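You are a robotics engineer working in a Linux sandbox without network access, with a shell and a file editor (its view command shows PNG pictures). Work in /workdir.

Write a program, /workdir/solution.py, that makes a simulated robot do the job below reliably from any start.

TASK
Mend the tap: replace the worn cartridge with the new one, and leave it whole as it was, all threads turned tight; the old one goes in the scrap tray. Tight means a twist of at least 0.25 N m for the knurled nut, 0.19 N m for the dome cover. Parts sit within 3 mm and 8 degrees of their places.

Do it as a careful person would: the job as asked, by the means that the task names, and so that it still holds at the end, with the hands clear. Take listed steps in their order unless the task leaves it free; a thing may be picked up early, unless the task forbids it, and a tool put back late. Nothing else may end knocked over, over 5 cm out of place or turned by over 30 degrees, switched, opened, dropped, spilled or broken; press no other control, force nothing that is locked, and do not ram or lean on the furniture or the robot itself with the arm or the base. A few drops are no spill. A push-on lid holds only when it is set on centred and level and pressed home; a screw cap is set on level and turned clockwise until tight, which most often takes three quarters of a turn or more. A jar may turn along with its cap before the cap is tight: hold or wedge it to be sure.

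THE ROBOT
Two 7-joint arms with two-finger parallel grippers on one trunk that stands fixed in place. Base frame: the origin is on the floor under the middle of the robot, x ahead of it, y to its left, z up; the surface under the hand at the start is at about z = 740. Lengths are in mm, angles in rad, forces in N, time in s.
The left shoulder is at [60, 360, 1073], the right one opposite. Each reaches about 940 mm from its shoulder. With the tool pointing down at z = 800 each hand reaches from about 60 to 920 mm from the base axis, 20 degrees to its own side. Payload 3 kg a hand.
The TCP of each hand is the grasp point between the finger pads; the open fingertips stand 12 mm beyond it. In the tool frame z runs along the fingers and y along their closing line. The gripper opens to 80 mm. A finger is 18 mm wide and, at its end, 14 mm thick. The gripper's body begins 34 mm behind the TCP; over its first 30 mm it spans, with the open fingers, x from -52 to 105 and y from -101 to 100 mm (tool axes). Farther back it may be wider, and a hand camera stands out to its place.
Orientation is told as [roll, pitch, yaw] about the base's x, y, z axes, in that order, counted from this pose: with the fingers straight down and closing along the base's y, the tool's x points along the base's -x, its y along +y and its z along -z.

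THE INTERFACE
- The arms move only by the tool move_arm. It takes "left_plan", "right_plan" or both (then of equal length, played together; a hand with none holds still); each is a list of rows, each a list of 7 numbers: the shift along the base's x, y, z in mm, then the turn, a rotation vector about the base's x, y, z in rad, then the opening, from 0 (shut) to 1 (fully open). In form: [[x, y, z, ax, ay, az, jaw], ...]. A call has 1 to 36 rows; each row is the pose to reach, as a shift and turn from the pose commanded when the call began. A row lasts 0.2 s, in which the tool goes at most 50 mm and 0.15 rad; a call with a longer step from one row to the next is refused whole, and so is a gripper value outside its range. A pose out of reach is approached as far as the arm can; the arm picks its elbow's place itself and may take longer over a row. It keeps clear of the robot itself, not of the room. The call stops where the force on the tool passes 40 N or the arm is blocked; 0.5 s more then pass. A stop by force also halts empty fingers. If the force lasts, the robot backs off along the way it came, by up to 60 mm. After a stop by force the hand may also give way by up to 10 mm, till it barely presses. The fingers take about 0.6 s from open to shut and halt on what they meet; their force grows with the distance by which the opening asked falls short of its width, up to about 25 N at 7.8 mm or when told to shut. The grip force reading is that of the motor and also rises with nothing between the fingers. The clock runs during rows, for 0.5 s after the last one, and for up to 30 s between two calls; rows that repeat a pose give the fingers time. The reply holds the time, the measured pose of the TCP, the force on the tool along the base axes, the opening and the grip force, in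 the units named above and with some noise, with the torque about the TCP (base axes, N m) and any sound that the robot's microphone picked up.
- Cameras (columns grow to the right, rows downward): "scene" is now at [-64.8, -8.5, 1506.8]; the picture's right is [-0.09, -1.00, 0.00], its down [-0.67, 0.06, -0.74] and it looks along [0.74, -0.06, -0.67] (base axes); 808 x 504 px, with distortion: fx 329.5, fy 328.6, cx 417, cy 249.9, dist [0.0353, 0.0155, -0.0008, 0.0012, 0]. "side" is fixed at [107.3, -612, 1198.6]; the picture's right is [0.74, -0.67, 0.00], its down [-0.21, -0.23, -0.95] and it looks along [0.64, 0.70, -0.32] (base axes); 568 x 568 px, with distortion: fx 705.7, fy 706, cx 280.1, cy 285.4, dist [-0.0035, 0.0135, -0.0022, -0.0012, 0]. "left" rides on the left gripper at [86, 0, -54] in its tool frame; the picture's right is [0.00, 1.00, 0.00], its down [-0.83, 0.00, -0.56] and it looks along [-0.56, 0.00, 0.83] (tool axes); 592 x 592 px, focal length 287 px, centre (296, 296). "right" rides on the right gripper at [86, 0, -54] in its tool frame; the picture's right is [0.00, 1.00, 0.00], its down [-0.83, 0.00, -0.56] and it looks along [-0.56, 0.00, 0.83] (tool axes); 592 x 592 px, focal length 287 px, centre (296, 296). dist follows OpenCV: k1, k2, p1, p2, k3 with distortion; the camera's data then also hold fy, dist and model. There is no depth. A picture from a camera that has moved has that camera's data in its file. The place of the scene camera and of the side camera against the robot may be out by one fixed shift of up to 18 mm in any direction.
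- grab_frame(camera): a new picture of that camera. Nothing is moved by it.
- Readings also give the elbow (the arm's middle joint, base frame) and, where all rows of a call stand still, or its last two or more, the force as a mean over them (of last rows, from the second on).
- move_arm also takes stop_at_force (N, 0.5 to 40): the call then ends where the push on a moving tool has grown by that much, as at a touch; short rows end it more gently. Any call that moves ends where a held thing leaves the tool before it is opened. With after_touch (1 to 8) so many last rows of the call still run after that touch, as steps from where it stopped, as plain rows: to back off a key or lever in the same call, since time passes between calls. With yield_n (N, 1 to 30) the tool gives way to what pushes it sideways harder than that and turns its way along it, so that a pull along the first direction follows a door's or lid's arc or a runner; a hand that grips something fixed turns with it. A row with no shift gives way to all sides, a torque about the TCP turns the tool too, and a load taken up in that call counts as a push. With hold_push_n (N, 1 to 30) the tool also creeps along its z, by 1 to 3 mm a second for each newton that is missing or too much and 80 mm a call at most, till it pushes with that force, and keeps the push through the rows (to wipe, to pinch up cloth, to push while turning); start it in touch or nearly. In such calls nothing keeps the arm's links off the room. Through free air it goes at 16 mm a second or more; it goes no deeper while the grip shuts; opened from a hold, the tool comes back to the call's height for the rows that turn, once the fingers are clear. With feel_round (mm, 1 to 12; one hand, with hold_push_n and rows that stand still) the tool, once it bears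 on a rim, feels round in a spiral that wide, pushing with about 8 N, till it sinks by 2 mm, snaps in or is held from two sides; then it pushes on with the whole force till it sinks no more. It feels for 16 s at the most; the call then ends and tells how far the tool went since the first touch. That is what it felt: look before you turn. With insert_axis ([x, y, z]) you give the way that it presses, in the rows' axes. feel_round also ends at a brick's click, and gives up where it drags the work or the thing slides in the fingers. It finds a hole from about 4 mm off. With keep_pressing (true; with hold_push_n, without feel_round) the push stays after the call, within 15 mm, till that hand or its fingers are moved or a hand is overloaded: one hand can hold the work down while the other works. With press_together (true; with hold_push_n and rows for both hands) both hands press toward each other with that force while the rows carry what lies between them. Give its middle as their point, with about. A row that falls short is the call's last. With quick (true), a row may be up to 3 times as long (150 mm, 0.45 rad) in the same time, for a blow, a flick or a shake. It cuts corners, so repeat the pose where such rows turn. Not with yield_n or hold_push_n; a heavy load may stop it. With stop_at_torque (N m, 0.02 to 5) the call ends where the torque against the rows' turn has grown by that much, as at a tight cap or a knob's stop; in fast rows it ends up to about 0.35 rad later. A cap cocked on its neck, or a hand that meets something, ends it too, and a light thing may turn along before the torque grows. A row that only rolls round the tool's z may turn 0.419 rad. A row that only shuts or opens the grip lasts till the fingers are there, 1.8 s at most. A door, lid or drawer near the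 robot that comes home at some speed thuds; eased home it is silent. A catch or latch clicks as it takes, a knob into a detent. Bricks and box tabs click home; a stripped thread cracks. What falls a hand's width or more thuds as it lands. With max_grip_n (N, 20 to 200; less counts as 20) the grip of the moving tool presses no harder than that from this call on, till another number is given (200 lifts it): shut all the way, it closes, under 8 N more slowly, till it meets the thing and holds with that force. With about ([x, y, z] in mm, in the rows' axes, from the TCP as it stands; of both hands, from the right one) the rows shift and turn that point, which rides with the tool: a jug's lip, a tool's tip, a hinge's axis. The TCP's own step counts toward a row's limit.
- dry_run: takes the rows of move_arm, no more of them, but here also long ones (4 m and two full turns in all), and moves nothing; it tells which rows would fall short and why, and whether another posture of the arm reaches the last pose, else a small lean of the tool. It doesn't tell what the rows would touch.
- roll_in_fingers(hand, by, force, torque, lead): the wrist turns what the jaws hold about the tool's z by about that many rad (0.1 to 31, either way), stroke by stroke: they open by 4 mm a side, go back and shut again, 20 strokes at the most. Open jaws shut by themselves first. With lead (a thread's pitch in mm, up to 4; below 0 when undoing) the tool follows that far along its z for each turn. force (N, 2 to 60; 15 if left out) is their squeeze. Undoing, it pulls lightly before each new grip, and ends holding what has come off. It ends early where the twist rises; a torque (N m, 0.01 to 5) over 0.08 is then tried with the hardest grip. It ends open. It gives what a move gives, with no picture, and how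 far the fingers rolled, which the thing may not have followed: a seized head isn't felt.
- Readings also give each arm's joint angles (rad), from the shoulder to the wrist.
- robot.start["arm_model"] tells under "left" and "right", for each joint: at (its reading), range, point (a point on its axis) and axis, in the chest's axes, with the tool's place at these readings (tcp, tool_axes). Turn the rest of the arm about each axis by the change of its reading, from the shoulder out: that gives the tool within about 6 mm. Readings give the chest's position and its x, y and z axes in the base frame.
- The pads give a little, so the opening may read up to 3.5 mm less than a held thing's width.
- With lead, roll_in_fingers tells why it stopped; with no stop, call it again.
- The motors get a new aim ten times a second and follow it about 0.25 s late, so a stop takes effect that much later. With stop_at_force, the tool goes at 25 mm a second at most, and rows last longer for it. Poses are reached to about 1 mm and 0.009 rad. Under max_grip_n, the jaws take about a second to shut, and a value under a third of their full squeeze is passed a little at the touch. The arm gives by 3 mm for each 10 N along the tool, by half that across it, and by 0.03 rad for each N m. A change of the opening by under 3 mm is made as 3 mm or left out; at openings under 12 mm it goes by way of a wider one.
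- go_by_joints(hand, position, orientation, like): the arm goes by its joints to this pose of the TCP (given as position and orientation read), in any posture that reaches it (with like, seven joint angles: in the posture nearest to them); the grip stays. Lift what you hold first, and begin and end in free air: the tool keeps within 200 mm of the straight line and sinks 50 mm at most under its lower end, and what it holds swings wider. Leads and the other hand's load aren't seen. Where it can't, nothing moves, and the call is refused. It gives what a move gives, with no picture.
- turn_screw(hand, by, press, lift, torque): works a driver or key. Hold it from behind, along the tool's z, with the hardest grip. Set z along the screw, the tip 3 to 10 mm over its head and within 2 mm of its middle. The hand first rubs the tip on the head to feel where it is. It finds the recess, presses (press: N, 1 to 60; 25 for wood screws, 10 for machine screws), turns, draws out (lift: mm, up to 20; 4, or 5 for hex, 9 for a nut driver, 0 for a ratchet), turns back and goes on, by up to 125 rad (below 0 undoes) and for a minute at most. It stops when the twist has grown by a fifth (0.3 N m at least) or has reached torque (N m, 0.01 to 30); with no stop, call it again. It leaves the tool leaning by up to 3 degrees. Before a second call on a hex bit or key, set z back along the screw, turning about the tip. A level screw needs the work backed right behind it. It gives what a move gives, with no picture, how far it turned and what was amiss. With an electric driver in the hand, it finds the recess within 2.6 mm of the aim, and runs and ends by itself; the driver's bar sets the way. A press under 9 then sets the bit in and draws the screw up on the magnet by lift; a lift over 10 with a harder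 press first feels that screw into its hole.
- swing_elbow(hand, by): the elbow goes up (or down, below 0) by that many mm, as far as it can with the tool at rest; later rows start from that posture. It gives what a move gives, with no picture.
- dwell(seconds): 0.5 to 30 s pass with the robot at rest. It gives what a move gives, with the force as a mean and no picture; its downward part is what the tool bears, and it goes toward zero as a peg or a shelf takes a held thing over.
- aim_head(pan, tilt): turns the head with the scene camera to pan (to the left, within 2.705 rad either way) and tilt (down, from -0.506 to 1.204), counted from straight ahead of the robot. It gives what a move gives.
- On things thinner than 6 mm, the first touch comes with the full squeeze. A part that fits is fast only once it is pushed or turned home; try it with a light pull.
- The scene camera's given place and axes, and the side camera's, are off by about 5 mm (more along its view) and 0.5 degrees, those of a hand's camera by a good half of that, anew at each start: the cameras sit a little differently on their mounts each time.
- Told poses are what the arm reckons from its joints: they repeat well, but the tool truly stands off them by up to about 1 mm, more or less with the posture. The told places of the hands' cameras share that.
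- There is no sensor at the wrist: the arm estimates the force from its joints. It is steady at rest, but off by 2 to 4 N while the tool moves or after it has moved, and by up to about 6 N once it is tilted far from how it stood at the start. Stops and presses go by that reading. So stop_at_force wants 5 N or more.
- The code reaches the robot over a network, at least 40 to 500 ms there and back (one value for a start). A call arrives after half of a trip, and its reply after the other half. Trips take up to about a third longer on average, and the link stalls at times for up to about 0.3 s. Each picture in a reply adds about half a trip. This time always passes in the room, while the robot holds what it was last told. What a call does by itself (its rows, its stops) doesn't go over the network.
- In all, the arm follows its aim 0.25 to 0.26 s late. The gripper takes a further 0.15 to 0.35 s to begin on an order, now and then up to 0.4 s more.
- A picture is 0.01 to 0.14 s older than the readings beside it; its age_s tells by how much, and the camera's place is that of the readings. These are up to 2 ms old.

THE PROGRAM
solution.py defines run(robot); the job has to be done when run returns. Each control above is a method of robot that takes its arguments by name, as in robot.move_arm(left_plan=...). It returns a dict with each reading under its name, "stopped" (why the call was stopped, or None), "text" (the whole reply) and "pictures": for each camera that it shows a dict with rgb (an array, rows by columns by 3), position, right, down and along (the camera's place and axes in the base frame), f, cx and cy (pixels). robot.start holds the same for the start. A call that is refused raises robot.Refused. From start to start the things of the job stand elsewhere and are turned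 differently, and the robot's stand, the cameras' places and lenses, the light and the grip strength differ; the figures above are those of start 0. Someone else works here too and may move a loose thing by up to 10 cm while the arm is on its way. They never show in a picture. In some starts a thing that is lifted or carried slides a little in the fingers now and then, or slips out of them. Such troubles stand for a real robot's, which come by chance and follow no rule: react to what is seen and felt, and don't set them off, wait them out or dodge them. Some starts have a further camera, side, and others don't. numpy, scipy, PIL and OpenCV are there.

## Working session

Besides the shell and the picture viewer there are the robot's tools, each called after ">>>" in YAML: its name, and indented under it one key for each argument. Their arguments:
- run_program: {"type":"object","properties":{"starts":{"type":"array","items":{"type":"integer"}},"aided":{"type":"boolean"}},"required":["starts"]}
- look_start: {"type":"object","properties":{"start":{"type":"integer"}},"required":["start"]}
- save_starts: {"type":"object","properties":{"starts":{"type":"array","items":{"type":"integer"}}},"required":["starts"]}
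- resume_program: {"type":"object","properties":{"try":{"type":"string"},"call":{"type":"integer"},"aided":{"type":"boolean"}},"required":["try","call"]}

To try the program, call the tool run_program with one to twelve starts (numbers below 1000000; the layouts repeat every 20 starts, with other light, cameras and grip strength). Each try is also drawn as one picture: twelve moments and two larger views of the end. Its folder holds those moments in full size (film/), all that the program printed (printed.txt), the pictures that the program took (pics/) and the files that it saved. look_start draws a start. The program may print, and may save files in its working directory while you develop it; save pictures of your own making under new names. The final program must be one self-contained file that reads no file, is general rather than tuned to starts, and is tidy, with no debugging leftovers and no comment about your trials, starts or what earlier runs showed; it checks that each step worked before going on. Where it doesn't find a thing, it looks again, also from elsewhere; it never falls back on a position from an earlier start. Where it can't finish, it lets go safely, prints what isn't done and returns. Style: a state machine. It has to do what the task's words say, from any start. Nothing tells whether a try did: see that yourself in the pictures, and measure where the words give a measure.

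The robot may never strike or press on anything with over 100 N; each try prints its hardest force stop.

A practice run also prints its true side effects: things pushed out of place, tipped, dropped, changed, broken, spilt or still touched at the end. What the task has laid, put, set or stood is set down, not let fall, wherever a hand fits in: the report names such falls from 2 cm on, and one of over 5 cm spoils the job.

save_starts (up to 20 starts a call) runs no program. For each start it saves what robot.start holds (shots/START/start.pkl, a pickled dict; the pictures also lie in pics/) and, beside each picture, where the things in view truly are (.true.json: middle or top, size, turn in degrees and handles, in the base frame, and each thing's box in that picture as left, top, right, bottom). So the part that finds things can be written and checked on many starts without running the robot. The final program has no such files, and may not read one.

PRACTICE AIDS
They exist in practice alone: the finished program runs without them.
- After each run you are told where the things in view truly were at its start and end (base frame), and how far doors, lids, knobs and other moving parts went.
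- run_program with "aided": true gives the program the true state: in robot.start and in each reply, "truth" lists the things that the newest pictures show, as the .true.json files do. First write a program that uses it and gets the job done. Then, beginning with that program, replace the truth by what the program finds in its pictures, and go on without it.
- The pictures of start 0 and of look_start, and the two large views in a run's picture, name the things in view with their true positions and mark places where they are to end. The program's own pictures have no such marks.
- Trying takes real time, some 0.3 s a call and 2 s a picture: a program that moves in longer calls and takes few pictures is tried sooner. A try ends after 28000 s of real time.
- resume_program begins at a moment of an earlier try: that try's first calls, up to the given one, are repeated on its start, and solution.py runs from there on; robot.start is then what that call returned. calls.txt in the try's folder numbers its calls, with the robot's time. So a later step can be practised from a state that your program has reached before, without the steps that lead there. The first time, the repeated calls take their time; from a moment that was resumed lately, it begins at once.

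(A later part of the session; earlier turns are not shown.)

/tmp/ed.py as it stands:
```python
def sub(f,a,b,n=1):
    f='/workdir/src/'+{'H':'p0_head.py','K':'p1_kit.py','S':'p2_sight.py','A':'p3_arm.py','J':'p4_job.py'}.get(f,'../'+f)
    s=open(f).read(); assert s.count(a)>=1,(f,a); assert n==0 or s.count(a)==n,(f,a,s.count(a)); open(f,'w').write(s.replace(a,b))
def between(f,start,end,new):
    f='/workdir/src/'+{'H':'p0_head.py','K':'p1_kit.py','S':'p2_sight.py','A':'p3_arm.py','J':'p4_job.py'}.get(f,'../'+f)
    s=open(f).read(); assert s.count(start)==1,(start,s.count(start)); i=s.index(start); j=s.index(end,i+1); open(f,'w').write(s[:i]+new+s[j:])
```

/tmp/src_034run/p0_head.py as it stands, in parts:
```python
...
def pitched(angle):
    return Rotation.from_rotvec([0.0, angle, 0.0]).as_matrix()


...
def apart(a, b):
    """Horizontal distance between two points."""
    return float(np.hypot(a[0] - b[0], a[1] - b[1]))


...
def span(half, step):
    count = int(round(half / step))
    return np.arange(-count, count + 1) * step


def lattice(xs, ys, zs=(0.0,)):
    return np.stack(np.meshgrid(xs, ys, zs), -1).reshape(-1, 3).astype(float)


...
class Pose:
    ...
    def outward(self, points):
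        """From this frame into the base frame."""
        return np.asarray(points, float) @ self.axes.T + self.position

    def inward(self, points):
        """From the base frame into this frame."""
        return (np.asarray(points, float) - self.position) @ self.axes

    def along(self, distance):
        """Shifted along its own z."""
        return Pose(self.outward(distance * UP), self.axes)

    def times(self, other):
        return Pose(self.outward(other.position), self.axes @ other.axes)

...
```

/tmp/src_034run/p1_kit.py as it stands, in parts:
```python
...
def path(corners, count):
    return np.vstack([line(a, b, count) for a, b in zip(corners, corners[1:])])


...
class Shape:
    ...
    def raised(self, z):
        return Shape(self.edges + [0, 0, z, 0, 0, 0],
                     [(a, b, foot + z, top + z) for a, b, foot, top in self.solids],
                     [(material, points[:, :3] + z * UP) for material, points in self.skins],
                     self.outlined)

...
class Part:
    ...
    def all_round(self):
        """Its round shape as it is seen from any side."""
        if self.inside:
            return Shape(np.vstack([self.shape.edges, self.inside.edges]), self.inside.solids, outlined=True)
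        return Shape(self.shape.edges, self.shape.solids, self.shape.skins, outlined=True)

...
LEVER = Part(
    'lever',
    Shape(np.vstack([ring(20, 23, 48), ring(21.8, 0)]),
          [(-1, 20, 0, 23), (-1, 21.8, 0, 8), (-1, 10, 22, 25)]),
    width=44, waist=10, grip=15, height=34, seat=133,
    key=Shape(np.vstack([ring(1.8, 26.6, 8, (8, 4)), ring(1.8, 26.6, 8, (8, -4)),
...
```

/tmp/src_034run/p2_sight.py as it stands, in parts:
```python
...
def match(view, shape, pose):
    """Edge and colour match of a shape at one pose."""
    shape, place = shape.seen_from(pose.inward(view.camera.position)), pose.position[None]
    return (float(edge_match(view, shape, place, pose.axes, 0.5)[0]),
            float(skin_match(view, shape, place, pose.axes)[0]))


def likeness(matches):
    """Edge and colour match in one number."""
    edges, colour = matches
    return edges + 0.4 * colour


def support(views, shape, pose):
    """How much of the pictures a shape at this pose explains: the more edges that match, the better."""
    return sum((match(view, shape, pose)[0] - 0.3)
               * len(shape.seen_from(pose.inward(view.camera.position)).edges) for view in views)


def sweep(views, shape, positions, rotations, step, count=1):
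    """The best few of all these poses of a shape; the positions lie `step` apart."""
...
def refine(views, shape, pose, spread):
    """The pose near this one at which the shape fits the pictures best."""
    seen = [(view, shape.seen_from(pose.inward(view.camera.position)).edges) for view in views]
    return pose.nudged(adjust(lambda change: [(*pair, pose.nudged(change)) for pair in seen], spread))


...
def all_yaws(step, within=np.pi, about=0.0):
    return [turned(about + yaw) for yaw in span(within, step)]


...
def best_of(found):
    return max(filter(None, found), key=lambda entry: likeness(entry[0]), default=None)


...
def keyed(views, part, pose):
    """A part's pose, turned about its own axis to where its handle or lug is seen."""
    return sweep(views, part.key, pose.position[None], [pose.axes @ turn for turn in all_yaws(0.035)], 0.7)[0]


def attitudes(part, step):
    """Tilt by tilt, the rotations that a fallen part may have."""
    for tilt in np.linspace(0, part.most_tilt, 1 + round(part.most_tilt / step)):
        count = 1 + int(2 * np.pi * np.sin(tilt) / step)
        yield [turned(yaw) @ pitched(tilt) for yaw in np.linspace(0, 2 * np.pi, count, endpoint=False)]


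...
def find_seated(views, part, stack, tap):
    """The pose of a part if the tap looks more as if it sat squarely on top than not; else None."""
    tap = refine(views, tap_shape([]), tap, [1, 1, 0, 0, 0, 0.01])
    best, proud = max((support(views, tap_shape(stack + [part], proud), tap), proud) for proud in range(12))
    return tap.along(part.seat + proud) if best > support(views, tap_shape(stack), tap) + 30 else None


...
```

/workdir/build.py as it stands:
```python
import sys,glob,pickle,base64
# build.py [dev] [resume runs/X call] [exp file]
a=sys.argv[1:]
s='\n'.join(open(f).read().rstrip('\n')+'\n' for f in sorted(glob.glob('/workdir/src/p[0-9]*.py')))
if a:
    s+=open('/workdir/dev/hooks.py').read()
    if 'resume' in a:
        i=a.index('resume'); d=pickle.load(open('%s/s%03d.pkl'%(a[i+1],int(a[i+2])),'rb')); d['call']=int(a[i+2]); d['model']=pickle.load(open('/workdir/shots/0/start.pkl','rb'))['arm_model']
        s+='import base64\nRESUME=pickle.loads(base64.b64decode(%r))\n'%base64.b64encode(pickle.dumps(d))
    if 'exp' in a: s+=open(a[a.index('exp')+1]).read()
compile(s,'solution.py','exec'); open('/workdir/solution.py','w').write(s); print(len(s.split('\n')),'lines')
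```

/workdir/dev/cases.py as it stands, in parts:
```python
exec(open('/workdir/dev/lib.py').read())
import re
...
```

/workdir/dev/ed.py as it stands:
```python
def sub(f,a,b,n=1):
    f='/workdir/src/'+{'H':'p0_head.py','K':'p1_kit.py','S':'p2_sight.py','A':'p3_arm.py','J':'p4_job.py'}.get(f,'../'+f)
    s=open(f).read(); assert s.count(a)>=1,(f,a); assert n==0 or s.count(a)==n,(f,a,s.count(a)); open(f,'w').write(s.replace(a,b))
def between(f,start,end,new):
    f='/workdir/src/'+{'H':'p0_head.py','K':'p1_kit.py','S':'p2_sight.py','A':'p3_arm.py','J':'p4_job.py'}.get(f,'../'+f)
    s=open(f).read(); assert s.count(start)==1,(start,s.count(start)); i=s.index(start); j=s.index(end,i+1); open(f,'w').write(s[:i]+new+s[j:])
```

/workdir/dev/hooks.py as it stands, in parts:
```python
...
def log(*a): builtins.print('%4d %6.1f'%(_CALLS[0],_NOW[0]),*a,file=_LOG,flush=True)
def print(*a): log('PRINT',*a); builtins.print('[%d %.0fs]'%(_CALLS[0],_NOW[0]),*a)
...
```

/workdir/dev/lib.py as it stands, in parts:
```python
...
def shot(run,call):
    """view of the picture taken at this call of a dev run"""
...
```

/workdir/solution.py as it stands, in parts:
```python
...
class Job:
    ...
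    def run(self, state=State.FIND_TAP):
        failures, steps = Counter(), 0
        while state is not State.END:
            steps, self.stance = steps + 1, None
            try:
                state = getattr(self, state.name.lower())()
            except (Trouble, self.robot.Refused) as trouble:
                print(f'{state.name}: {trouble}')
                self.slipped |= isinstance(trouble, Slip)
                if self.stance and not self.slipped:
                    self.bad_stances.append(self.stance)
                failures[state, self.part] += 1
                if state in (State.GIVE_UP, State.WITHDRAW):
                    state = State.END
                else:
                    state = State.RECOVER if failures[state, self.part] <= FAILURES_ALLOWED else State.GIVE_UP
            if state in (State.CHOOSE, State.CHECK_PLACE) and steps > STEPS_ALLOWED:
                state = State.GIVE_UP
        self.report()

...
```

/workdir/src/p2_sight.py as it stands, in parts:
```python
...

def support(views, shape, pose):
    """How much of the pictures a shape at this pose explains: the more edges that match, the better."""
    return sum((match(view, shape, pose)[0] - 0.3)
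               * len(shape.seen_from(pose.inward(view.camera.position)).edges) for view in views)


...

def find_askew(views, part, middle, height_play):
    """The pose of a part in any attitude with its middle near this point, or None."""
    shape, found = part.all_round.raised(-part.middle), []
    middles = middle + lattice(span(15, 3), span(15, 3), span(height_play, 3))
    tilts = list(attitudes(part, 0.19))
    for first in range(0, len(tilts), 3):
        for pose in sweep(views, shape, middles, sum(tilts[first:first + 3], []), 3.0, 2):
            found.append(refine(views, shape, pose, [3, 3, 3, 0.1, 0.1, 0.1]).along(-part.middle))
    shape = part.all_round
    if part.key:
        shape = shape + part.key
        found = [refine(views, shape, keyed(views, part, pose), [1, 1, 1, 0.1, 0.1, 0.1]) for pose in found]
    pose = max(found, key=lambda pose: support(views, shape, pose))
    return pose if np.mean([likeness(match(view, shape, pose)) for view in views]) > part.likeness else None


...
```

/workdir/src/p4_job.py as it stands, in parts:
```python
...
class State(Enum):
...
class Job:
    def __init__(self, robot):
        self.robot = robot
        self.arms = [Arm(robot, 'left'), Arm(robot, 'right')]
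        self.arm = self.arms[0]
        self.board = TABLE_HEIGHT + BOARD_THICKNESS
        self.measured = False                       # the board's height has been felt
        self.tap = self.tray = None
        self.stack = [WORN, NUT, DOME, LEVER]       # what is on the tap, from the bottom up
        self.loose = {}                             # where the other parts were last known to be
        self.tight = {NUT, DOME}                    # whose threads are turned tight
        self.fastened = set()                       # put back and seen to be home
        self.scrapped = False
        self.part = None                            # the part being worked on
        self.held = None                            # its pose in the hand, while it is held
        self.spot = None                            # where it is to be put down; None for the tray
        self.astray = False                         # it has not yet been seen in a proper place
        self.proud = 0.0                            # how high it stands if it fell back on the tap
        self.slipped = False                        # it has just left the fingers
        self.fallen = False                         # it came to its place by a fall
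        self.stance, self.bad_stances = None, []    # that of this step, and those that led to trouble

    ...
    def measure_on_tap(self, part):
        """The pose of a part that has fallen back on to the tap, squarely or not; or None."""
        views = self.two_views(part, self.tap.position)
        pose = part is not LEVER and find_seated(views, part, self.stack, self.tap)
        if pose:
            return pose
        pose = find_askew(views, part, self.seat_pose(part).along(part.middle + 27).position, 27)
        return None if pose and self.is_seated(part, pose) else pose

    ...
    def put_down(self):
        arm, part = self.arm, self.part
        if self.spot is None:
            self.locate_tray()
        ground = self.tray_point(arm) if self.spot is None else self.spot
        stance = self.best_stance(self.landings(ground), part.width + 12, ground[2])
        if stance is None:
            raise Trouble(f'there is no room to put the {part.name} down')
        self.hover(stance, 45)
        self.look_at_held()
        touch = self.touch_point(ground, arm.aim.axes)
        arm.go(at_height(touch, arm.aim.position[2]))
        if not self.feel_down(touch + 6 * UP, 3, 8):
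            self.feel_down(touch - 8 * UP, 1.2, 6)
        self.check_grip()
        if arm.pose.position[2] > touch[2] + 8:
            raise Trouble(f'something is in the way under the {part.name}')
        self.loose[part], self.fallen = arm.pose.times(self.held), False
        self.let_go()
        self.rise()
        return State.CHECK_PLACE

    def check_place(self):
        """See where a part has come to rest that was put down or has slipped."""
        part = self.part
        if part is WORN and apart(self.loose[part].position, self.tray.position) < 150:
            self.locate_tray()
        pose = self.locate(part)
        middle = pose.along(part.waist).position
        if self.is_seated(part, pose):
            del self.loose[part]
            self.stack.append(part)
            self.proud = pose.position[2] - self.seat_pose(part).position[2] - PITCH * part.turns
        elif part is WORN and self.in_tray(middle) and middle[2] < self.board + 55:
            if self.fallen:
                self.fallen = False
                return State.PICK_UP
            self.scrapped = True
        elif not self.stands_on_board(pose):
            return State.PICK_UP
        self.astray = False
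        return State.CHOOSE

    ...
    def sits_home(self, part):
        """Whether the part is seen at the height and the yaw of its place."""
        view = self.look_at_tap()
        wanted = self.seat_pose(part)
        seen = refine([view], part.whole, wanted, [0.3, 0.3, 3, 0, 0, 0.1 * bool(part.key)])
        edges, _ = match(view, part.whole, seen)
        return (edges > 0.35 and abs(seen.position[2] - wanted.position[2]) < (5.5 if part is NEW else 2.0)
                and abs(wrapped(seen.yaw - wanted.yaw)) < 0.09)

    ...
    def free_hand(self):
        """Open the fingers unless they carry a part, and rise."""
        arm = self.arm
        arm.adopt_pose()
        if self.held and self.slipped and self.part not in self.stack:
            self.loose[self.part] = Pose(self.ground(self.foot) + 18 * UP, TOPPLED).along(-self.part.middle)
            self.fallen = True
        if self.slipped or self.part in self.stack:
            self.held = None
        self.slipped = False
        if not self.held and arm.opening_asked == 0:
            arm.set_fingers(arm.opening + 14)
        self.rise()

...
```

View /workdir/v/m1.png

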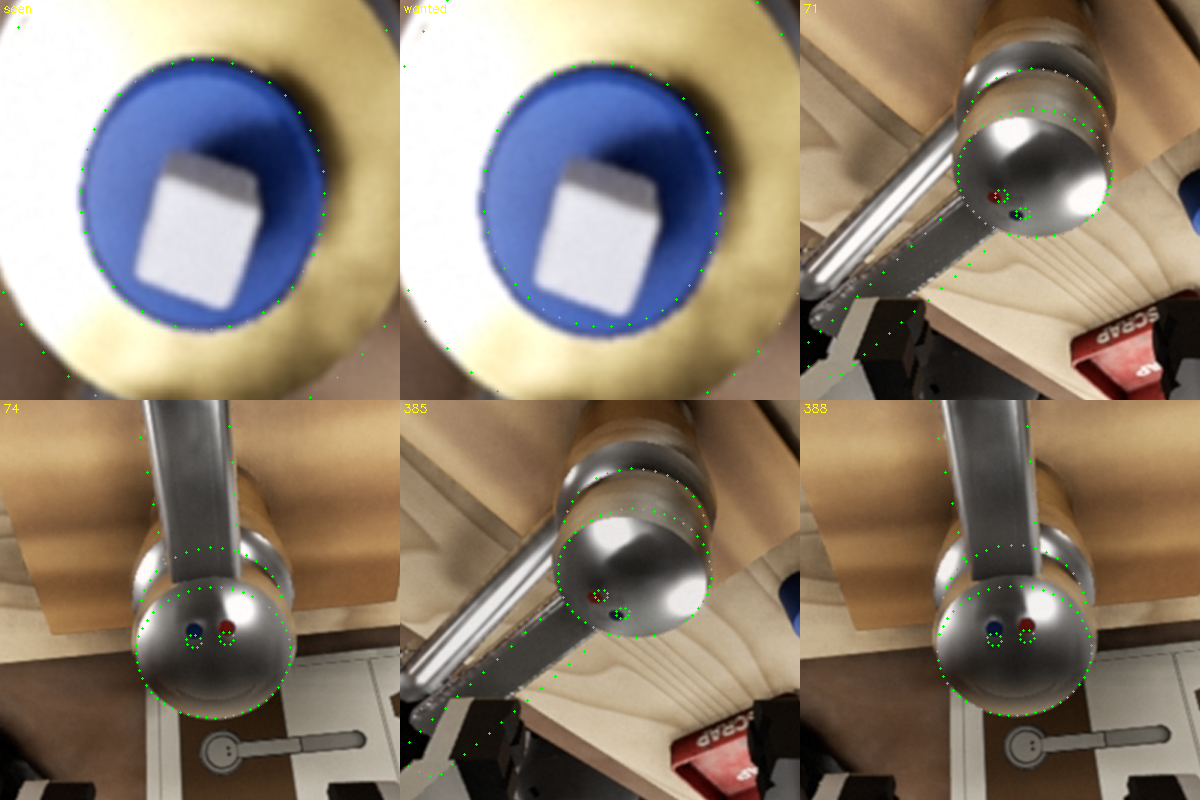

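```bash
cd /workdir; cat > /tmp/t2.py <<'E'
exec(open('/workdir/dev/lib.py').read())
for calls in ((71,74),(385,388)):
    views=[shot('041_start3',c) for c in calls]; tap=views[0].tap; part=LEVER
    middle=tap.along(part.seat).along(part.middle+27).position
    shape=part.all_round.raised(-part.middle)
    middles = middle + lattice(span(15, 3), span(15, 3), span(27, 3))
    tilts = list(attitudes(part, 0.19))
    whole=part.all_round+part.key
    for pose in sweep(views, shape, middles, sum(tilts[0:3], []), 3.0, 4):
        p=refine(views, shape, pose, [3, 3, 3, 0.1, 0.1, 0.1]).along(-part.middle)
        q=refine(views, whole, keyed(views, part, p), [1, 1, 1, 0.1, 0.1, 0.1])
        print(tap.inward(pose.along(-part.middle).position),'%.0f'%np.degrees(pose.tilt),'->',tap.inward(q.position),'%.0f %.0f'%(np.degrees(q.tilt),np.degrees(q.yaw)),'%.0f'%support(views,whole,q),[round(match(v,whole,q)[0],2) for v in views])
    for proud in (3,9,15):
        p=tap.along(part.seat+proud)
        q=refine(views, whole, p, [3,3,3, 0.1, 0.1, 0.1]);q=refine(views, whole, keyed(views, part, q), [1, 1, 1, 0.1, 0.1, 0.1])
        print(' guess',tap.inward(q.position),'%.0f %.0f'%(np.degrees(q.tilt),np.degrees(q.yaw)),'%.0f'%support(views,whole,q),[round(match(v,whole,q)[0],2) for v in views])
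E
python /tmp/t2.py; grep -l "INJECT lever at \[  0.    0." runs/0{27,28,41}_*/log.txt; cat dev/cases.py | head -40
```

```text
[ -3.     4.53 136.85] 21 -> [ -4.22   4.48 135.26] 22 -175 20 [0.34, 0.43]
[ -8.99 -12.01 184.  ] 0 -> [ -9.69 -12.78 183.61] 3 -120 -30 [0.21, 0.15]
[ -6.    -1.47 148.85] 21 -> [ -6.52  -0.82 146.61] 22 115 -12 [0.36, 0.15]
[ -6.69  -3.   172.21] 11 -> [ -7.14  -4.05 171.93] 9 125 -31 [0.13, 0.22]
 guess [ -0.33   0.41 137.06] 3 103 29 [0.45, 0.4]
 guess [ -1.85  -0.82 141.95] 6 89 5 [0.43, 0.2]
 guess [  1.03  -0.34 147.53] 2 -96 -37 [0.1, 0.19]
[ -2.08   1.   136.21] 11 -> [ -1.32  -0.06 137.43] 8 178 95 [0.75, 0.64]
[ -8.99 -12.01 184.  ] 0 -> [-10.9  -11.67 183.67] 5 48 -39 [0.19, 0.09]
[ -6.    -1.47 148.85] 21 -> [ -6.1    0.07 146.94] 25 118 -13 [0.39, 0.11]
[ -6.69  -3.   172.21] 11 -> [ -5.98  -1.24 171.87] 12 -55 -46 [0.13, 0.09]
 guess [ -1.39   0.02 137.41] 8 180 101 [0.74, 0.7]
 guess [ -1.77  -0.51 141.  ] 7 89 4 [0.39, 0.24]
 guess [  1.28   0.19 146.8 ] 3 86 -23 [0.21, 0.2]
runs/027_start14/log.txt
runs/027_start7/log.txt
runs/028_start1/log.txt
runs/041_start10/log.txt
runs/041_start12/log.txt
runs/041_start14/log.txt
runs/041_start19/log.txt
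runs/041_start3/log.txt
runs/041_start9/log.txt
exec(open('/workdir/dev/lib.py').read())
import re
KEY={'lever':'lever','dome cover':'dome','knurled nut':'nut','worn cartridge':'worn','new cartridge':'new'}
def truth_of(v,part): return {t['name']:t for t in v.truth or []}.get(TN[KEY[part.name]])
def known(v,part,memory):
    """other upright parts by truth"""
    out=[]
    for p in BYNAME.values():
        t=memory.get(TN[KEY[p.name]])
        if p is not part and p not in v.stack and t and t['tilt']<3 and t['foot_top_z'][0]<790: out.append((p,tpose([t],KEY[p.name])))
    return out
def collect():
    wide,pairs=[],[]
    for run in sorted(os.listdir('/workdir/runs')):
        if not os.path.exists('/workdir/runs/%s/log.txt'%run) or run<'019' or not calls_of(run): continue
        state=None; pics=[]; mem={}
        for l in open('/workdir/runs/%s/log.txt'%run):
            w=l.split()
            if len(w)<3 or not w[0].isdigit(): continue
            if w[2]=='STATE': state=w[3]
            if w[2]=='picture':
                c=int(w[0]); m=pickle.load(open('/workdir/runs/%s/m%03d.pkl'%(run,c),'rb'))
                for t in m['truth'] or []: mem[t['name']]=t
                pics.append(c)
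                if state=='CHECK_PLACE' and m['part'] and m['cam']!='scene':
                    t={t['name']:t for t in m['truth'] or []}.get(TN[KEY[m['part']]])
                    if t and t['tilt']>8 and t['foot_top_z'][0]<800: wide.append((run,c,dict(mem)))
            if w[2]=='ASKEW': pairs.append((run,pics[-2:],dict(mem)))
    return wide,pairs
if __name__=='__main__':
    wide,pairs=collect(); pickle.dump((wide,pairs),open('/tmp/cases.pkl','wb')); print(len(wide),len(pairs))
    print(Counter(r for r,_,_ in wide)); print(Counter(r for r,_,_ in pairs))
```

```bash
cd /workdir; python - <<'E'
exec(open('/tmp/ed.py').read())
sub('S','''def find_askew(views, part, middle, height_play):''','''def find_on_stem(views, tap):
    """The lever's pose if it rests on the stem, with its handle level or drooping; else None."""
    shape = LEVER.all_round + LEVER.key
    positions = tap.outward(lattice(span(3, 3), span(3, 3), LEVER.seat + np.arange(0, 22, 3)))
    rotations = [turn @ pitched(droop) for turn in all_yaws(0.06) for droop in (0.0, 0.1, 0.2)]
    pose = refine(views, shape, sweep(views, shape, positions, rotations, 3.0)[0], [2, 2, 2, 0.1, 0.1, 0.1])
    return pose if looks_like(views, LEVER, shape, pose) else None


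def find_askew(views, part, middle, height_play):''')
sub('S','''    return pose if np.mean([likeness(match(view, shape, pose)) for view in views]) > part.likeness else None
''','''    return pose if looks_like(views, part, shape, pose) else None
''')
sub('S','''def support(views, shape, pose):''','''def looks_like(views, part, shape, pose):
    return np.mean([likeness(match(view, shape, pose)) for view in views]) > part.likeness


def support(views, shape, pose):''')
sub('J','''        pose = part is not LEVER and find_seated(views, part, self.stack, self.tap)
''','''        pose = find_on_stem(views, self.tap) if part is LEVER else find_seated(views, part, self.stack, self.tap)
''')
sub('J','''        seen = refine([view], part.whole, wanted, [0.3, 0.3, 3, 0, 0, 0.1 * bool(part.key)])
        edges, _ = match(view, part.whole, seen)
''','''        fitted = refine([view], part.whole, wanted, [0.3, 0.3, 3, 0, 0, 0.1 * bool(part.key)])
        (edges, _), seen = best_of((match(view, part.whole, pose), pose) for pose in (wanted, fitted))
''')
E
cat > /tmp/t3.py <<'E'
exec(open('/workdir/dev/lib.py').read())
import re
for run in sorted(os.listdir('/workdir/runs')):
    f='/workdir/runs/%s/log.txt'%run
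    if not os.path.exists(f) or not glob.glob('/workdir/runs/%s/pics/0*[1-9]*.png'%run) or run<'027': continue
    pics=[]; n=0
    for l in open(f):
        w=l.split()
        if len(w)<3: continue
        if w[2]=='picture': pics.append(int(w[0]))
        if w[2]=='ASKEW' and 'lever' in l and len(pics)>1:
            try: views=[shot(run,c) for c in pics[-2:]]
            except Exception as e: break
            if apart((views[0].hand.position+views[1].hand.position)/2,views[0].tap.position)>30: continue
            n+=1
            if n>3: break
            t0=time.time(); LEVER.likeness=-9; p=find_on_stem(views,views[0].tap); sh=LEVER.all_round+LEVER.key
            print(run,pics[-2:],'%.1fs'%(time.time()-t0),'%.2f'%np.mean([likeness(match(v,sh,p)) for v in views]),views[0].tap.inward(p.position),'tilt %.0f yaw %.0f'%(np.degrees(p.tilt),np.degrees(p.yaw)),'|',l.strip()[12:])
E
python /tmp/t3.py
```

```text
041_start10 [73, 76] 1.4s 0.66 [  4.85  -1.61 136.71] tilt 11 yaw -124 | KEW 0.69 1.00 lever tilt 51 mid [626.5 242.2 908. ] | truth [600.0, 242.0, 879.0] 51
041_start12 [77, 80] 1.3s 1.12 [ -0.93  -0.28 134.31] tilt 1 yaw 180 | KEW 0.71 1.00 lever tilt 1 mid [641.  194.8 903.8] | truth [601.0, 195.0, 903.0] 0
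041_start14 [79, 82] 1.4s 1.11 [ -1.55  -0.35 138.38] tilt 9 yaw -180 | KEW 0.71 1.00 lever tilt 9 mid [688.6 246.4 907.5] | truth [650.0, 245.0, 902.0] 8
041_start19 [83, 86] 1.3s 0.67 [ -0.32  -2.41 132.65] tilt 11 yaw 179 | KEW 0.38 1.00 lever tilt 13 mid [672.9  94.6 901.4] | truth [812.0, -37.0, 764.0] 90
041_start19 [89, 92] 1.2s 0.65 [  1.58  -3.81 132.88] tilt 7 yaw 171 | KEW 0.34 1.00 lever tilt 173 mid [705.2 101.7 819.7] | truth [812.0, -37.0, 764.0] 90
041_start19 [362, 365] 1.2s 0.52 [  2.09   0.06 149.1 ] tilt 12 yaw -107 | SKEW 0.43 1.00 lever tilt 70 mid [716.5  76.2 803. ] | truth [812.0, -37.0, 764.0] 90
041_start3 [71, 74] 1.1s 1.08 [ -1.27  -0.15 137.42] tilt 8 yaw 178 | KEW 0.46 1.00 lever tilt 177 mid [640.6  94.5 892.9] | truth [600.0, 95.0, 901.0] 7
041_start3 [77, 80] 1.1s 1.08 [ -1.59   0.03 137.59] tilt 8 yaw 178 | KEW 0.30 1.00 lever tilt 126 mid [648.5  98.1 785.8] | truth [600.0, 95.0, 901.0] 7
041_start3 [108, 111] 1.3s 1.12 [ -1.13  -0.32 137.34] tilt 8 yaw 179 | SKEW 0.28 1.00 lever tilt 161 mid [638.9 108.  785.2] | truth [600.0, 95.0, 901.0] 7
041_start9 [84, 87] 1.1s 0.61 [  0.34   0.21 133.51] tilt 11 yaw 100 | KEW 0.77 1.00 lever tilt 49 mid [672.9  94.4 908.8] | truth [647.0, 94.0, 879.0] 49
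```

```bash
cd /workdir; python - <<'E'
exec(open('/tmp/ed.py').read())
sub('J',"        self.fallen = False                         # it came to its place by a fall\n",
        "        self.retakes = 0                            # tries left to set it down properly after a fall\n")
sub('J',"self.loose[part], self.fallen = arm.pose.times(self.held), False","self.loose[part], self.retakes = arm.pose.times(self.held), 0")
sub('J',"""            if self.fallen:
                self.fallen = False
""","""            if self.retakes:
                self.retakes -= 1
""")
sub('J',"            self.fallen = True\n","            self.retakes = 2\n")
E
grep -n "fallen\|retakes" src/*.py
cat > dev/x11.py <<'E'

def _exp(job,first):
    if getattr(job,'fallen',False): job.retakes=2
    return first
EXPERIMENT=_exp
_ch=Job.choose
Job.choose=lambda s: _ch(s) if s.astray else State.END
E
ls runs/041_start13/s25*.pkl runs/041_start3/s06*.pkl; python build.py dev resume runs/041_start13 253 exp dev/x11.py
```

```text
src/p2_sight.py:340:    """Tilt by tilt, the rotations that a fallen part may have."""
src/p4_job.py:27:TOPPLED = pitched(np.pi / 2)        # the attitude that a fallen part is taken to have till it is seen
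src/p4_job.py:55:        self.retakes = 0                            # tries left to set it down properly after a fall
src/p4_job.py:338:        """The pose of a part that has fallen back on to the tap, squarely or not; or None."""
src/p4_job.py:701:        self.loose[part], self.retakes = arm.pose.times(self.held), 0
src/p4_job.py:718:            if self.retakes:
src/p4_job.py:719:                self.retakes -= 1
src/p4_job.py:1054:            self.retakes = 2
runs/041_start13/s253.pkl
runs/041_start3/s064.pkl
runs/041_start3/s067.pkl
runs/041_start3/s068.pkl
2158 lines
```

>>> resume_program:
  try: "041_start13"
  call: 253
  aided: true

```text
start 13: the program ran to its end; ended at 534 s after 80 calls; force stops 0; side effects: mt worn was dropped, not set down; picture: runs/042_start13/film.png
truly, at the start (base frame, mm): new cartridge middle [465.0, -184.0, 788.0], turned -12.0 degrees; dome cover middle [640.0, 45.0, 869.0], turned -90.0 degrees; mixer lever middle [601.0, 45.0, 902.0], turned -90.0 degrees; scrap top [579.0, -144.0, 756.0], turned 83.0 degrees; scrap tray middle [579.0, -144.0, 766.0], turned 83.0 degrees; old mixer tap middle [576.0, 45.0, 810.0], turned -90.0 degrees; grey work shorts middle [849.0, -229.0, 773.0], its own corners (two of the hem, then the upper outer ends) [[803.0, -219.0, 741.0], [812.0, -348.0, 741.0], [916.0, -348.0, 746.0], [942.0, -199.0, 742.0]], the middle of its top edge [869.0, -305.0, 741.0], 18% lying open; tap leaflet middle [885.0, 154.0, 873.0], turned -88.0 degrees; tap kit board middle [570.0, 45.0, 746.0], turned -90.0 degrees
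truly, at the end (base frame, mm): new cartridge middle [465.0, -185.0, 788.0], turned -12.0 degrees; knurled nut middle [562.0, 304.0, 759.0], turned -157.0 degrees; dome cover middle [621.0, 224.0, 764.0], turned -76.0 degrees; mixer lever middle [478.0, 229.0, 769.0], turned -95.0 degrees; worn cartridge middle [576.0, -147.0, 792.0], turned -134.0 degrees; scrap top [579.0, -146.0, 756.0], turned 83.0 degrees; scrap tray middle [579.0, -146.0, 766.0], turned 83.0 degrees; old mixer tap middle [577.0, 45.0, 810.0], turned -90.0 degrees; tap kit board middle [570.0, 45.0, 746.0], turned -90.0 degrees; grey work shorts middle [849.0, -229.0, 773.0], its own corners (two of the hem, then the upper outer ends) [[803.0, -219.0, 741.0], [812.0, -348.0, 741.0], [916.0, -348.0, 746.0], [942.0, -199.0, 742.0]], the middle of its top edge [869.0, -305.0, 741.0], 18% lying open; tap leaflet middle [885.0, 154.0, 873.0], turned -88.0 degrees
[333 534s] Not done: the new cartridge is not fast in its place; the knurled nut is not fast in its place; the dome cover is not fast in its place; the lever is not fast in its place.
```

```bash
cd /workdir; grep -v "   move\|picture\|   dry" runs/042_start13/log.txt | cut -c1-190; python build.py dev resume runs/041_start3 68 exp dev/x11.py
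```

```text
 253    0.0 STATE CHECK_PLACE worn cartridge left
 256  394.6 TRAY [ 581.7 -144.1  752.2] yaw 84.5 tilt 0.0 ERR [2.7 1.9 0.2] 91.5 truetilt 0
 262  399.7 ASKEW 0.24 0.78 worn cartridge tilt 95 mid [ 585.9 -152.5  764.1] | truth [578.0, -194.0, 786.0] 64
 265  406.0 LEADS [(22, 547, -231), (22, 584, -185), (14, 628, 8), (6, 550, 29)] | truth [578.0, -194.0, 786.0]
 273  428.3 ASKEW 0.27 0.53 worn cartridge tilt 78 mid [ 551.4 -226.   759.9] | truth [578.0, -194.0, 786.0] 64
 280  444.8 ASKEW 0.63 0.94 worn cartridge tilt 64 mid [ 580.8 -193.9  785.7] | truth [578.0, -194.0, 786.0] 64
 280  444.8 LOCATE worn cartridge [ 584.  -161.8  769.8] yaw -76.1 tilt 63.9 ERR [ 4.6 31.8 17.8] 84.9 truetilt 64
 280  444.8 STATE PICK_UP worn cartridge left
 293  474.2 CAL right [-2.2  1.8  5.7] [-2.   0.4  0.3] board 752.3 [642.3  44.  752.3] yaw 180.0 tilt 0.0 ERR [ 1.3 -1.   0.3] -0.0 truetilt 0 [0.81, 0.79, 0.73, 0.79, 0.82]
 299  481.3 ASKEW 0.64 0.95 worn cartridge tilt 64 mid [ 580.8 -195.   786.6] | truth [578.0, -194.0, 786.0] 64
 299  481.3 LOCATE worn cartridge [ 583.9 -162.8  770.8] yaw 179.8 tilt 64.1 ERR [ 4.5 30.7 18.8] -19.2 truetilt 64
 300  481.3 STANCE (array([ 579.3, -210. ,  800.8]), np.float64(1.47), np.float64(-0.83), np.float64(-0.0))
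 309  502.1 HELD worn cartridge False [-6.8 -0.9 -3.6] tilt 15.7 | [ 584.5 -162.1  781.5] yaw 180.0 tilt 63.5 ERR [ 4.1 31.4 18.5] -19.0 truetilt 64
 309  502.1 STATE PUT_DOWN worn cartridge right
 314  508.5 TRAY [ 579.5 -147.7  752.5] yaw 83.0 tilt 0.0 ERR [ 0.5 -1.7  0.5] 90.0 truetilt 0
 315  508.5 STANCE (array([ 585.2, -142.6,  810. ]), np.float64(0.6), np.float64(0.27), 0.0)
 319  515.6 HELD worn cartridge False [-2.1 -0.1 -7.5] tilt 13.7 | [ 580.8 -146.3  795.9] yaw 136.1 tilt 2.1 ERR [ 1.7  0.7 -2.1] 0.1 truetilt 0
 326  528.4 STATE CHECK_PLACE worn cartridge right
 329  529.7 TRAY [ 581.4 -148.   752.2] yaw 81.7 tilt 0.0 ERR [ 2.4 -2.   0.2] 88.7 truetilt 0
 333  534.1 LOCATE worn cartridge [ 578.4 -148.9  756.5] yaw 136.4 tilt 0.0 ERR [ 1.3 -0.9  0.5] 0.4 truetilt 0
 333  534.1 PRINT Not done: the new cartridge is not fast in its place; the knurled nut is not fast in its place; the dome cover is not fast in its place; the lever is not fast in its place.
 333  534.1 END cpu 41
2158 lines
```

>>> resume_program:
  try: "041_start3"
  call: 68
  aided: true

```text
start 3: the program ran to its end; ended at 155 s after 33 calls; force stops 0; side effects: none; picture: runs/043_start3/film.png
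truly, at the start (base frame, mm): new cartridge middle [652.0, -70.0, 788.0], turned 70.0 degrees; dome cover middle [640.0, 95.0, 869.0], turned -90.0 degrees; mixer lever middle [601.0, 95.0, 902.0], turned -90.0 degrees; scrap top [523.0, -198.0, 756.0], turned 173.0 degrees; scrap tray middle [523.0, -198.0, 766.0], turned 173.0 degrees; old mixer tap middle [576.0, 95.0, 810.0], turned -90.0 degrees; tap kit board middle [570.0, 95.0, 746.0], turned -90.0 degrees; tap leaflet middle [848.0, 248.0, 873.0], turned -89.0 degrees; grey work shorts middle [849.0, -179.0, 773.0], its own corners (two of the hem, then the upper outer ends) [[803.0, -169.0, 741.0], [812.0, -298.0, 741.0], [916.0, -298.0, 746.0], [942.0, -149.0, 742.0]], the middle of its top edge [869.0, -255.0, 741.0], 18% lying open; folded work shorts middle [602.0, -536.0, 764.0], turned -89.0 degrees
truly, at the end (base frame, mm): new cartridge middle [652.0, -70.0, 788.0], turned 70.0 degrees; dome cover middle [640.0, 95.0, 869.0], turned -90.0 degrees; mixer lever middle [484.0, 329.0, 769.0], turned -113.0 degrees; worn cartridge middle [639.0, 95.0, 866.0], turned -90.0 degrees; scrap top [523.0, -198.0, 756.0], turned 173.0 degrees; old mixer tap middle [576.0, 95.0, 810.0], turned -90.0 degrees; tap leaflet middle [848.0, 248.0, 873.0], turned -89.0 degrees; tap kit board middle [570.0, 95.0, 746.0], turned -90.0 degrees; folded work shorts middle [602.0, -536.0, 764.0], turned -89.0 degrees; folded work shorts middle [584.0, -551.0, 748.0], turned -91.0 degrees
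[101 155s] Not done: the new cartridge is not fast in its place; the knurled nut is not fast in its place; the dome cover is not fast in its place; the lever is not fast in its place; the worn cartridge is not in the scrap tray.
```

```bash
cd /workdir; grep -v "   move\|picture\|   dry" runs/043_start3/log.txt | cut -c1-190
```

```text
  68    0.0 STATE CHECK_PLACE lever left
  74  118.1 LOCATE lever [641.7  94.1 889.2] yaw 178.9 tilt 8.1 ERR [ 2.4 -0.9 13.2] -1.1 truetilt 7
  74  118.1 STATE PICK_UP lever left
  77  121.9 SPOT [520.5 314.  752. ]
  78  121.9 STANCE (array([639.6,  94.1, 904.1]), np.float64(-0.01), np.float64(-0.14), np.float64(0.0))
  86  132.5 HELD lever True [-0.6  0.1  0. ] tilt 0.8 | [642.   94.3 910.8] yaw 178.8 tilt 7.4 ERR [ 2.7  0.3 12.8] -1.2 truetilt 8
  86  132.5 STATE PUT_DOWN lever left
  87  132.5 STANCE (array([521. , 313.6, 767.3]), np.float64(-0.4), np.float64(0.0), 0.0)
  91  139.6 HELD lever True [-1.  -0.   0.3] tilt 0.7 | [520.8 313.7 797.3] yaw 156.7 tilt 0.8 ERR [ 0.4 -0.6 -0.7] -1.3 truetilt 1
  98  153.0 STATE CHECK_PLACE lever left
 101  155.2 LOCATE lever [521.1 313.5 751.8] yaw 156.4 tilt 0.0 ERR [ 0.9 -0.1 -0.2] -0.6 truetilt 0
 101  155.2 PRINT Not done: the new cartridge is not fast in its place; the knurled nut is not fast in its place; the dome cover is not fast in its place; the lever is not fast in its place;
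 101  155.2 END cpu 3
```

```bash
cd /workdir; awk '$1>=315 && $1<=385' runs/041_start12/log.txt | grep -v "picture\|   dry" | cut -c1-235 | grep -v "move l [0-9]* \[.*\] -\?[0-9.]*  -> \[[0-9., ]*, 9[5-9][0-9]\."
```

```text
 315  483.9 PRINT INJECT new cartridge at [ 73.5  -9.2 217.8] tilt [0.0, 0.0]
 315  483.9 PRINT SEAT: injected
 315  483.9 STATE RECOVER new cartridge left
 315  483.9 STATE CHOOSE new cartridge left
 315  483.9 STATE CHECK_PLACE new cartridge left
 321  491.7 ASKEW 0.26 0.00 new cartridge tilt 84 mid [586.6 220.  821.3] | truth [607.0, 320.0, 769.0] 90
 324  501.1 LEADS [(24, 601, 322)] | truth [607.0, 320.0, 769.0]
 331  520.8 ASKEW 0.80 0.74 new cartridge tilt 87 mid [608.2 318.2 767.5] | truth [607.0, 320.0, 769.0] 90
 331  520.8 LOCATE new cartridge [572.3 316.6 765.9] yaw -72.8 tilt 87.4 ERR [-33.2  -3.3  16.9] -74.8 truetilt 90
 331  520.8 STATE PICK_UP new cartridge left
 335  528.3 SPOT [501.6 515.2 752.5]
 335  528.3 STANCE None
 335  528.3 STATE DRAG new cartridge left
 336  528.3 STANCE (array([599.8, 317.8, 793. ]), np.float64(-1.6), np.float64(0.0), 0.0)
 338  534.4    move l 6 [   0.     0.  -146.5] 0.00  -> [599.5, 317.6, 806.0] [0.005, -0.002, -1.597] F [-0.4, 0.5, 0.2] Mz -0.09 op 0.0 24.9 
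 339  536.9    move l 18 [  0.   0. -21.] 0.00 {'stop_at_force': 6} -> [600.5, 317.7, 798.5] [0.005, -0.002, -1.597] F [-0.9, -0.2, 1.0] Mz 0.01 op 0.0 24.9 ['stopped in row 10 (left hand): the force on the tool changed by as much as w
 340  537.9    move l 2 [ 0.   0.  -2.5] 0.00  -> [600.5, 317.4, 798.4] [0.005, 0.007, -1.597] F [0.4, -0.2, 5.3] Mz 0.06 op 0.0 25.3 
 341  538.6    move l 1 [0.  0.  2.5] 0.00  -> [600.4, 317.5, 798.5] [0.003, 0.007, -1.597] F [-0.5, -0.5, 1.4] Mz 0.06 op 0.0 25.4 
 342  539.5    move l 1 [ 0.  0. -3.] 0.00  -> [600.5, 317.5, 798.4] [0.003, 0.007, -1.597] F [-2.3, -0.1, 7.9] Mz 0.06 op 0.0 25.0 
 343  542.0    move l 10 [-33.9  12.1   0. ] 0.00 {'stop_at_force': 22} -> [566.5, 329.3, 798.3] [0.0, 0.003, -1.599] F [0.2, -1.6, 6.5] Mz -0.1 op 0.0 24.6 
 344  543.0    move l 2 [0. 0. 0.] 0.00  -> [566.5, 329.3, 798.3] [0.0, 0.003, -1.599] F [-0.2, -1.4, 7.0] Mz -0.09 op 0.0 25.1 
 345  545.0 STATE CHECK_PLACE new cartridge left
 351  551.5 ASKEW 0.78 0.70 new cartridge tilt 89 mid [573.8 330.8 768.8] | truth [573.0, 333.0, 769.0] 90
 351  551.5 LOCATE new cartridge [537.8 329.5 767.9] yaw -83.3 tilt 88.6 ERR [-33.7  -3.5  19.9] -85.3 truetilt 90
 351  551.5 STATE PICK_UP new cartridge left
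 354  559.5 SPOT [501.6 515.2 752.5]
 354  559.5 STANCE None
 354  559.5 STATE DRAG new cartridge left
 355  559.5 STANCE (array([554.5, 330.5, 792.5]), np.float64(-0.0), np.float64(-0.17), 0.0)
 357  564.9    move l 6 [   0.     0.  -145.3] 0.00  -> [553.2, 330.6, 807.1] [-0.002, -0.164, 0.0] F [-0.2, 1.1, 1.6] Mz -0.01 op 0.0 24.6 
 358  567.4    move l 19 [  0.    0.  -22.7] 0.00 {'stop_at_force': 6} -> [554.4, 330.2, 799.9] [-0.002, -0.164, 0.0] F [-0.2, 0.4, 1.2] Mz 0.01 op 0.0 25.1 ['stopped in row 10 (left hand): the force on the tool changed by as much as w
 359  568.4    move l 2 [ 0.   0.  -2.5] 0.00  -> [554.5, 330.1, 799.9] [0.0, -0.175, 0.0] F [-0.2, 1.0, 6.1] Mz -0.04 op 0.0 24.8 
 360  569.2    move l 1 [0.  0.  2.5] 0.00  -> [554.2, 330.1, 799.9] [0.0, -0.173, 0.0] F [-0.2, 1.1, 2.9] Mz -0.06 op 0.0 25.1 
 361  570.0    move l 1 [ 0.  0. -3.] 0.00  -> [554.3, 330.1, 799.9] [0.0, -0.175, 0.0] F [-2.8, 1.2, 11.6] Mz -0.07 op 0.0 24.4 
 362  572.1    move l 10 [-33.9  12.1   0. ] 0.00 {'stop_at_force': 22} -> [534.5, 337.5, 799.8] [0.0, -0.18, 0.0] F [-0.7, 0.4, 0.9] Mz 0.05 op 9.9 0.0 ['stopped in row 8 (left hand): the force on the tool passed its limit at 40 N (th
 363  573.1    move l 2 [0. 0. 0.] -0.00  -> [534.7, 337.6, 799.9] [-0.002, -0.171, 0.0] F [-0.4, 0.0, 1.0] Mz 0.03 op 0.0 0.0 
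 364  575.0 STATE CHECK_PLACE new cartridge left
 370  584.2 ASKEW 0.75 0.62 new cartridge tilt 88 mid [557.  339.6 769.2] | truth [556.0, 341.0, 769.0] 90
 370  584.2 LOCATE new cartridge [521.  337.5 768.2] yaw -82.2 tilt 88.5 ERR [-33.5  -3.4  20.2] -86.2 truetilt 90
 370  584.2 STATE PICK_UP new cartridge left
 373  592.6 SPOT [501.6 515.2 752.5]
 374  592.6 STANCE (array([558.4, 340.3, 774.3]), np.float64(0.07), np.float64(-0.17), np.float64(-0.2))
 377  599.3    move l 6 [   0.     0.  -144.9] 0.00  -> [558.8, 346.8, 806.9] [-0.199, -0.166, 0.086] F [-1.7, 0.5, 1.6] Mz 0.19 op 44.1 0.1 
 379  600.3    move l 1 [0.1 0.6 0. ] 0.00  -> [558.7, 346.6, 807.1] [-0.199, -0.166, 0.086] F [-1.6, 0.5, 1.5] Mz 0.18 op 44.1 0.1 
 380  602.7    move l 9 [  0.4  -6.6 -33.3] 0.00 {'stop_at_force': 10} -> [559.2, 340.4, 774.6] [-0.199, -0.166, 0.086] F [-1.3, 2.0, 2.7] Mz 0.02 op 44.1 0.1 
 381  604.6    move l 2 [0. 0. 0.] 0.00 {'max_grip_n': 200} -> [559.1, 340.4, 774.5] [-0.199, -0.166, 0.087] F [-1.3, 1.8, 2.7] Mz 0.02 op 36.9 31.2 
 382  605.7    move l 3 [ 0.  0. 12.] 0.00 {'stop_at_force': 11} -> [559.0, 340.5, 786.6] [-0.199, -0.166, 0.086] F [-1.0, -0.2, -0.8] Mz 0.07 op 36.9 31.9 
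 383  605.7 HELD new cartridge False [13.  -0.6 -5.6] tilt 98.1 | [520.9 336.9 782. ] yaw -81.9 tilt 88.4 ERR [-33.6  -2.   21. ] -83.9 truetilt 90
 383  605.7 STATE PUT_DOWN new cartridge left
 384  605.7 STANCE (array([495.7, 520. , 791.7]), np.float64(-0.6), np.float64(-0.75), 0.0)
```

```bash
cd /workdir; python - <<'E'
exec(open('/tmp/ed.py').read())
sub('J',"            except (Trouble, self.robot.Refused) as trouble:","            except (Trouble, self.robot.Refused, ValueError, cv2.error) as trouble:")
E
python build.py; diff dev/solution_034.py solution.py; awk 'length>120' solution.py | wc -l; grep -n -i "truth\|open(\|pickle\|debug\|trial\|start [0-9]\|todo\|aided\|imwrite\|time\." solution.py; grep -n "print(" solution.py; grep -n "#" solution.py | grep -v "# ---" | cut -c1-140 | head -70
```

```text
2045 lines
468a469,472
> def looks_like(views, part, shape, pose):
>     return np.mean([likeness(match(view, shape, pose)) for view in views]) > part.likeness
> 
> 
680a685,693
> def find_on_stem(views, tap):
>     """The lever's pose if it rests on the stem, with its handle level or drooping; else None."""
>     shape = LEVER.all_round + LEVER.key
>     positions = tap.outward(lattice(span(3, 3), span(3, 3), LEVER.seat + np.arange(0, 22, 3)))
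>     rotations = [turn @ pitched(droop) for turn in all_yaws(0.06) for droop in (0.0, 0.1, 0.2)]
>     pose = refine(views, shape, sweep(views, shape, positions, rotations, 3.0)[0], [2, 2, 2, 0.1, 0.1, 0.1])
>     return pose if looks_like(views, LEVER, shape, pose) else None
> 
> 
694c707
<     return pose if np.mean([likeness(match(view, shape, pose)) for view in views]) > part.likeness else None
---
>     return pose if looks_like(views, part, shape, pose) else None
973c986,987
< TWIST_MARGIN = 1.4          # a measured twist has to be so many times what is asked for
---
> TWIST_MARGIN = 1.4          # a measured twist counts from so many times what is asked for
> END_TWIST = 0.6             # is only met at the very end of a thread, N m
997c1011
<         self.fallen = False                         # it came to its place by a fall
---
>         self.retakes = 0                            # tries left to set it down properly after a fall
1006c1020
<             except (Trouble, self.robot.Refused) as trouble:
---
>             except (Trouble, self.robot.Refused, ValueError, cv2.error) as trouble:
1282c1296
<         pose = part is not LEVER and find_seated(views, part, self.stack, self.tap)
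---
>         pose = find_on_stem(views, self.tap) if part is LEVER else find_seated(views, part, self.stack, self.tap)
1643c1657
<         self.loose[part], self.fallen = arm.pose.times(self.held), False
---
>         self.loose[part], self.retakes = arm.pose.times(self.held), 0
1660,1661c1674,1675
<             if self.fallen:
<                 self.fallen = False
---
>             if self.retakes:
>                 self.retakes -= 1
1912,1913c1926,1927
<         seen = refine([view], part.whole, wanted, [0.3, 0.3, 3, 0, 0, 0.1 * bool(part.key)])
<         edges, _ = match(view, part.whole, seen)
---
>         fitted = refine([view], part.whole, wanted, [0.3, 0.3, 3, 0, 0, 0.1 * bool(part.key)])
>         (edges, _), seen = best_of((match(view, part.whole, pose), pose) for pose in (wanted, fitted))
1932,1933c1946,1947
<         left, snug = arm.pose.position[2] - lowest[2], False
<         for _ in range(3 * part.turns + 10):
---
>         left, snug, enough = arm.pose.position[2] - lowest[2], False, []
>         for _ in range(3 * part.turns + 20):
1937c1951,1953
<                     print(f'The {part.name} is tight at {twist:.2f} N m.')
---
>                     enough.append(twist)
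>                 if twist > END_TWIST or len(enough) == 6:   # weak fingers may slide before that twist
>                     print(f'The {part.name} is tight at {max(enough):.2f} N m.')
1940c1956
<                 snug = twist > 0.12
---
>                 snug = twist > 0.12 or bool(enough)
1963c1979
<             if arm.twist - idle > 2 * self.part.tight:
---
>             if arm.twist - idle > END_TWIST:
1994c2010
<             self.fallen = True
---
>             self.retakes = 2
0
1021:                print(f'{state.name}: {trouble}')
1038:        print('Not done: ' + '; '.join(missing) + '.' if missing else 'The tap is mended.')
1916:            print(f'The {part.name} is not home; it comes off again.')
1953:                    print(f'The {part.name} is tight at {max(enough):.2f} N m.')
143:    solids: list = field(default_factory=list)   # tubes: inner and outer radius, foot, top
144:    skins: list = field(default_factory=list)    # pairs of a material and points on it
145:    outlined: bool = False                       # the tubes' outlines count as edges too
196:    shape: Shape            # what of it is round
197:    width: float            # between the fingers
198:    waist: float            # the middle of the band that they take, above its foot
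199:    grip: float             # the TCP above its foot
201:    seat: float             # its foot above the tap's foot when it is home
202:    key: Shape = None       # what tells which way it points
203:    inside: Shape = None    # the walls of a hollow part, with the edges within
204:    most_tilt: float = np.pi    # at which it can come to rest
205:    likeness: float = 1.0       # from which it counts as seen when it lies askew
206:    turns: int = 0          # length of its thread
207:    tight: float = 0.0      # twist that the task asks for, N m
288:# In the tap's frame: the block's top with the spout, and the end of the room that is free behind the board.
309:# Materials by their tint, which is (log R/G, log G/B) less that of the board, and by how spotty they are.
448:    # Seen from its side a tube is mostly parallel lines, which must not be enough for a match.
738:FINGERTIP = 12.0            # beyond the TCP
739:CAMERA_BEHIND = 86.0        # the hand's x axis points from its camera to its fingers
740:EASY_REACH = 780.0          # from the shoulder, with the tool pointing down
873:            if np.linalg.norm(turn - last) > np.pi:     # past a half turn it has to go on the same way round
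980:TRAVEL_HEIGHT = 200.0       # of the TCP above the board: the fingers clear the lever
981:MOST_LEAN = 0.85            # of a hand that works on the board
982:MEETING_PLACES = lattice((130,), (-120, 120), (235,))       # for two hands, in the tap's frame
983:TOPPLED = pitched(np.pi / 2)        # the attitude that a fallen part is taken to have till it is seen
985:STROKE = 2.4                # one turn of the wrist on a thread
986:TWIST_MARGIN = 1.4          # a measured twist counts from so many times what is asked for
987:END_TWIST = 0.6             # is only met at the very end of a thread, N m
988:FAILURES_ALLOWED = 5        # of one step with one part
998:        self.measured = False                       # the board's height has been felt
1000:        self.stack = [WORN, NUT, DOME, LEVER]       # what is on the tap, from the bottom up
1001:        self.loose = {}                             # where the other parts were last known to be
1002:        self.tight = {NUT, DOME}                    # whose threads are turned tight
1003:        self.fastened = set()                       # put back and seen to be home
1005:        self.part = None                            # the part being worked on
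1006:        self.held = None                            # its pose in the hand, while it is held
1007:        self.spot = None                            # where it is to be put down; None for the tray
1008:        self.astray = False                         # it has not yet been seen in a proper place
1009:        self.proud = 0.0                            # how high it stands if it fell back on the tap
1010:        self.slipped = False                        # it has just left the fingers
1011:        self.retakes = 0                            # tries left to set it down properly after a fall
1012:        self.stance, self.bad_stances = None, []    # that of this step, and those that led to trouble
1057:        # A part that has rolled off the board's back shows that the room is free as far as it lies.
1710:                # With the camera over the tap, the part should hang beside it or in front of it.
1952:                if twist > END_TWIST or len(enough) == 6:   # weak fingers may slide before that twist
```

```bash
cd /workdir; cp solution.py dev/solution_044.py; cp -r src /tmp/src_044
md5sum solution.py
```

```text
17d58c5448b41c6778cf84099aeded84  solution.py
```

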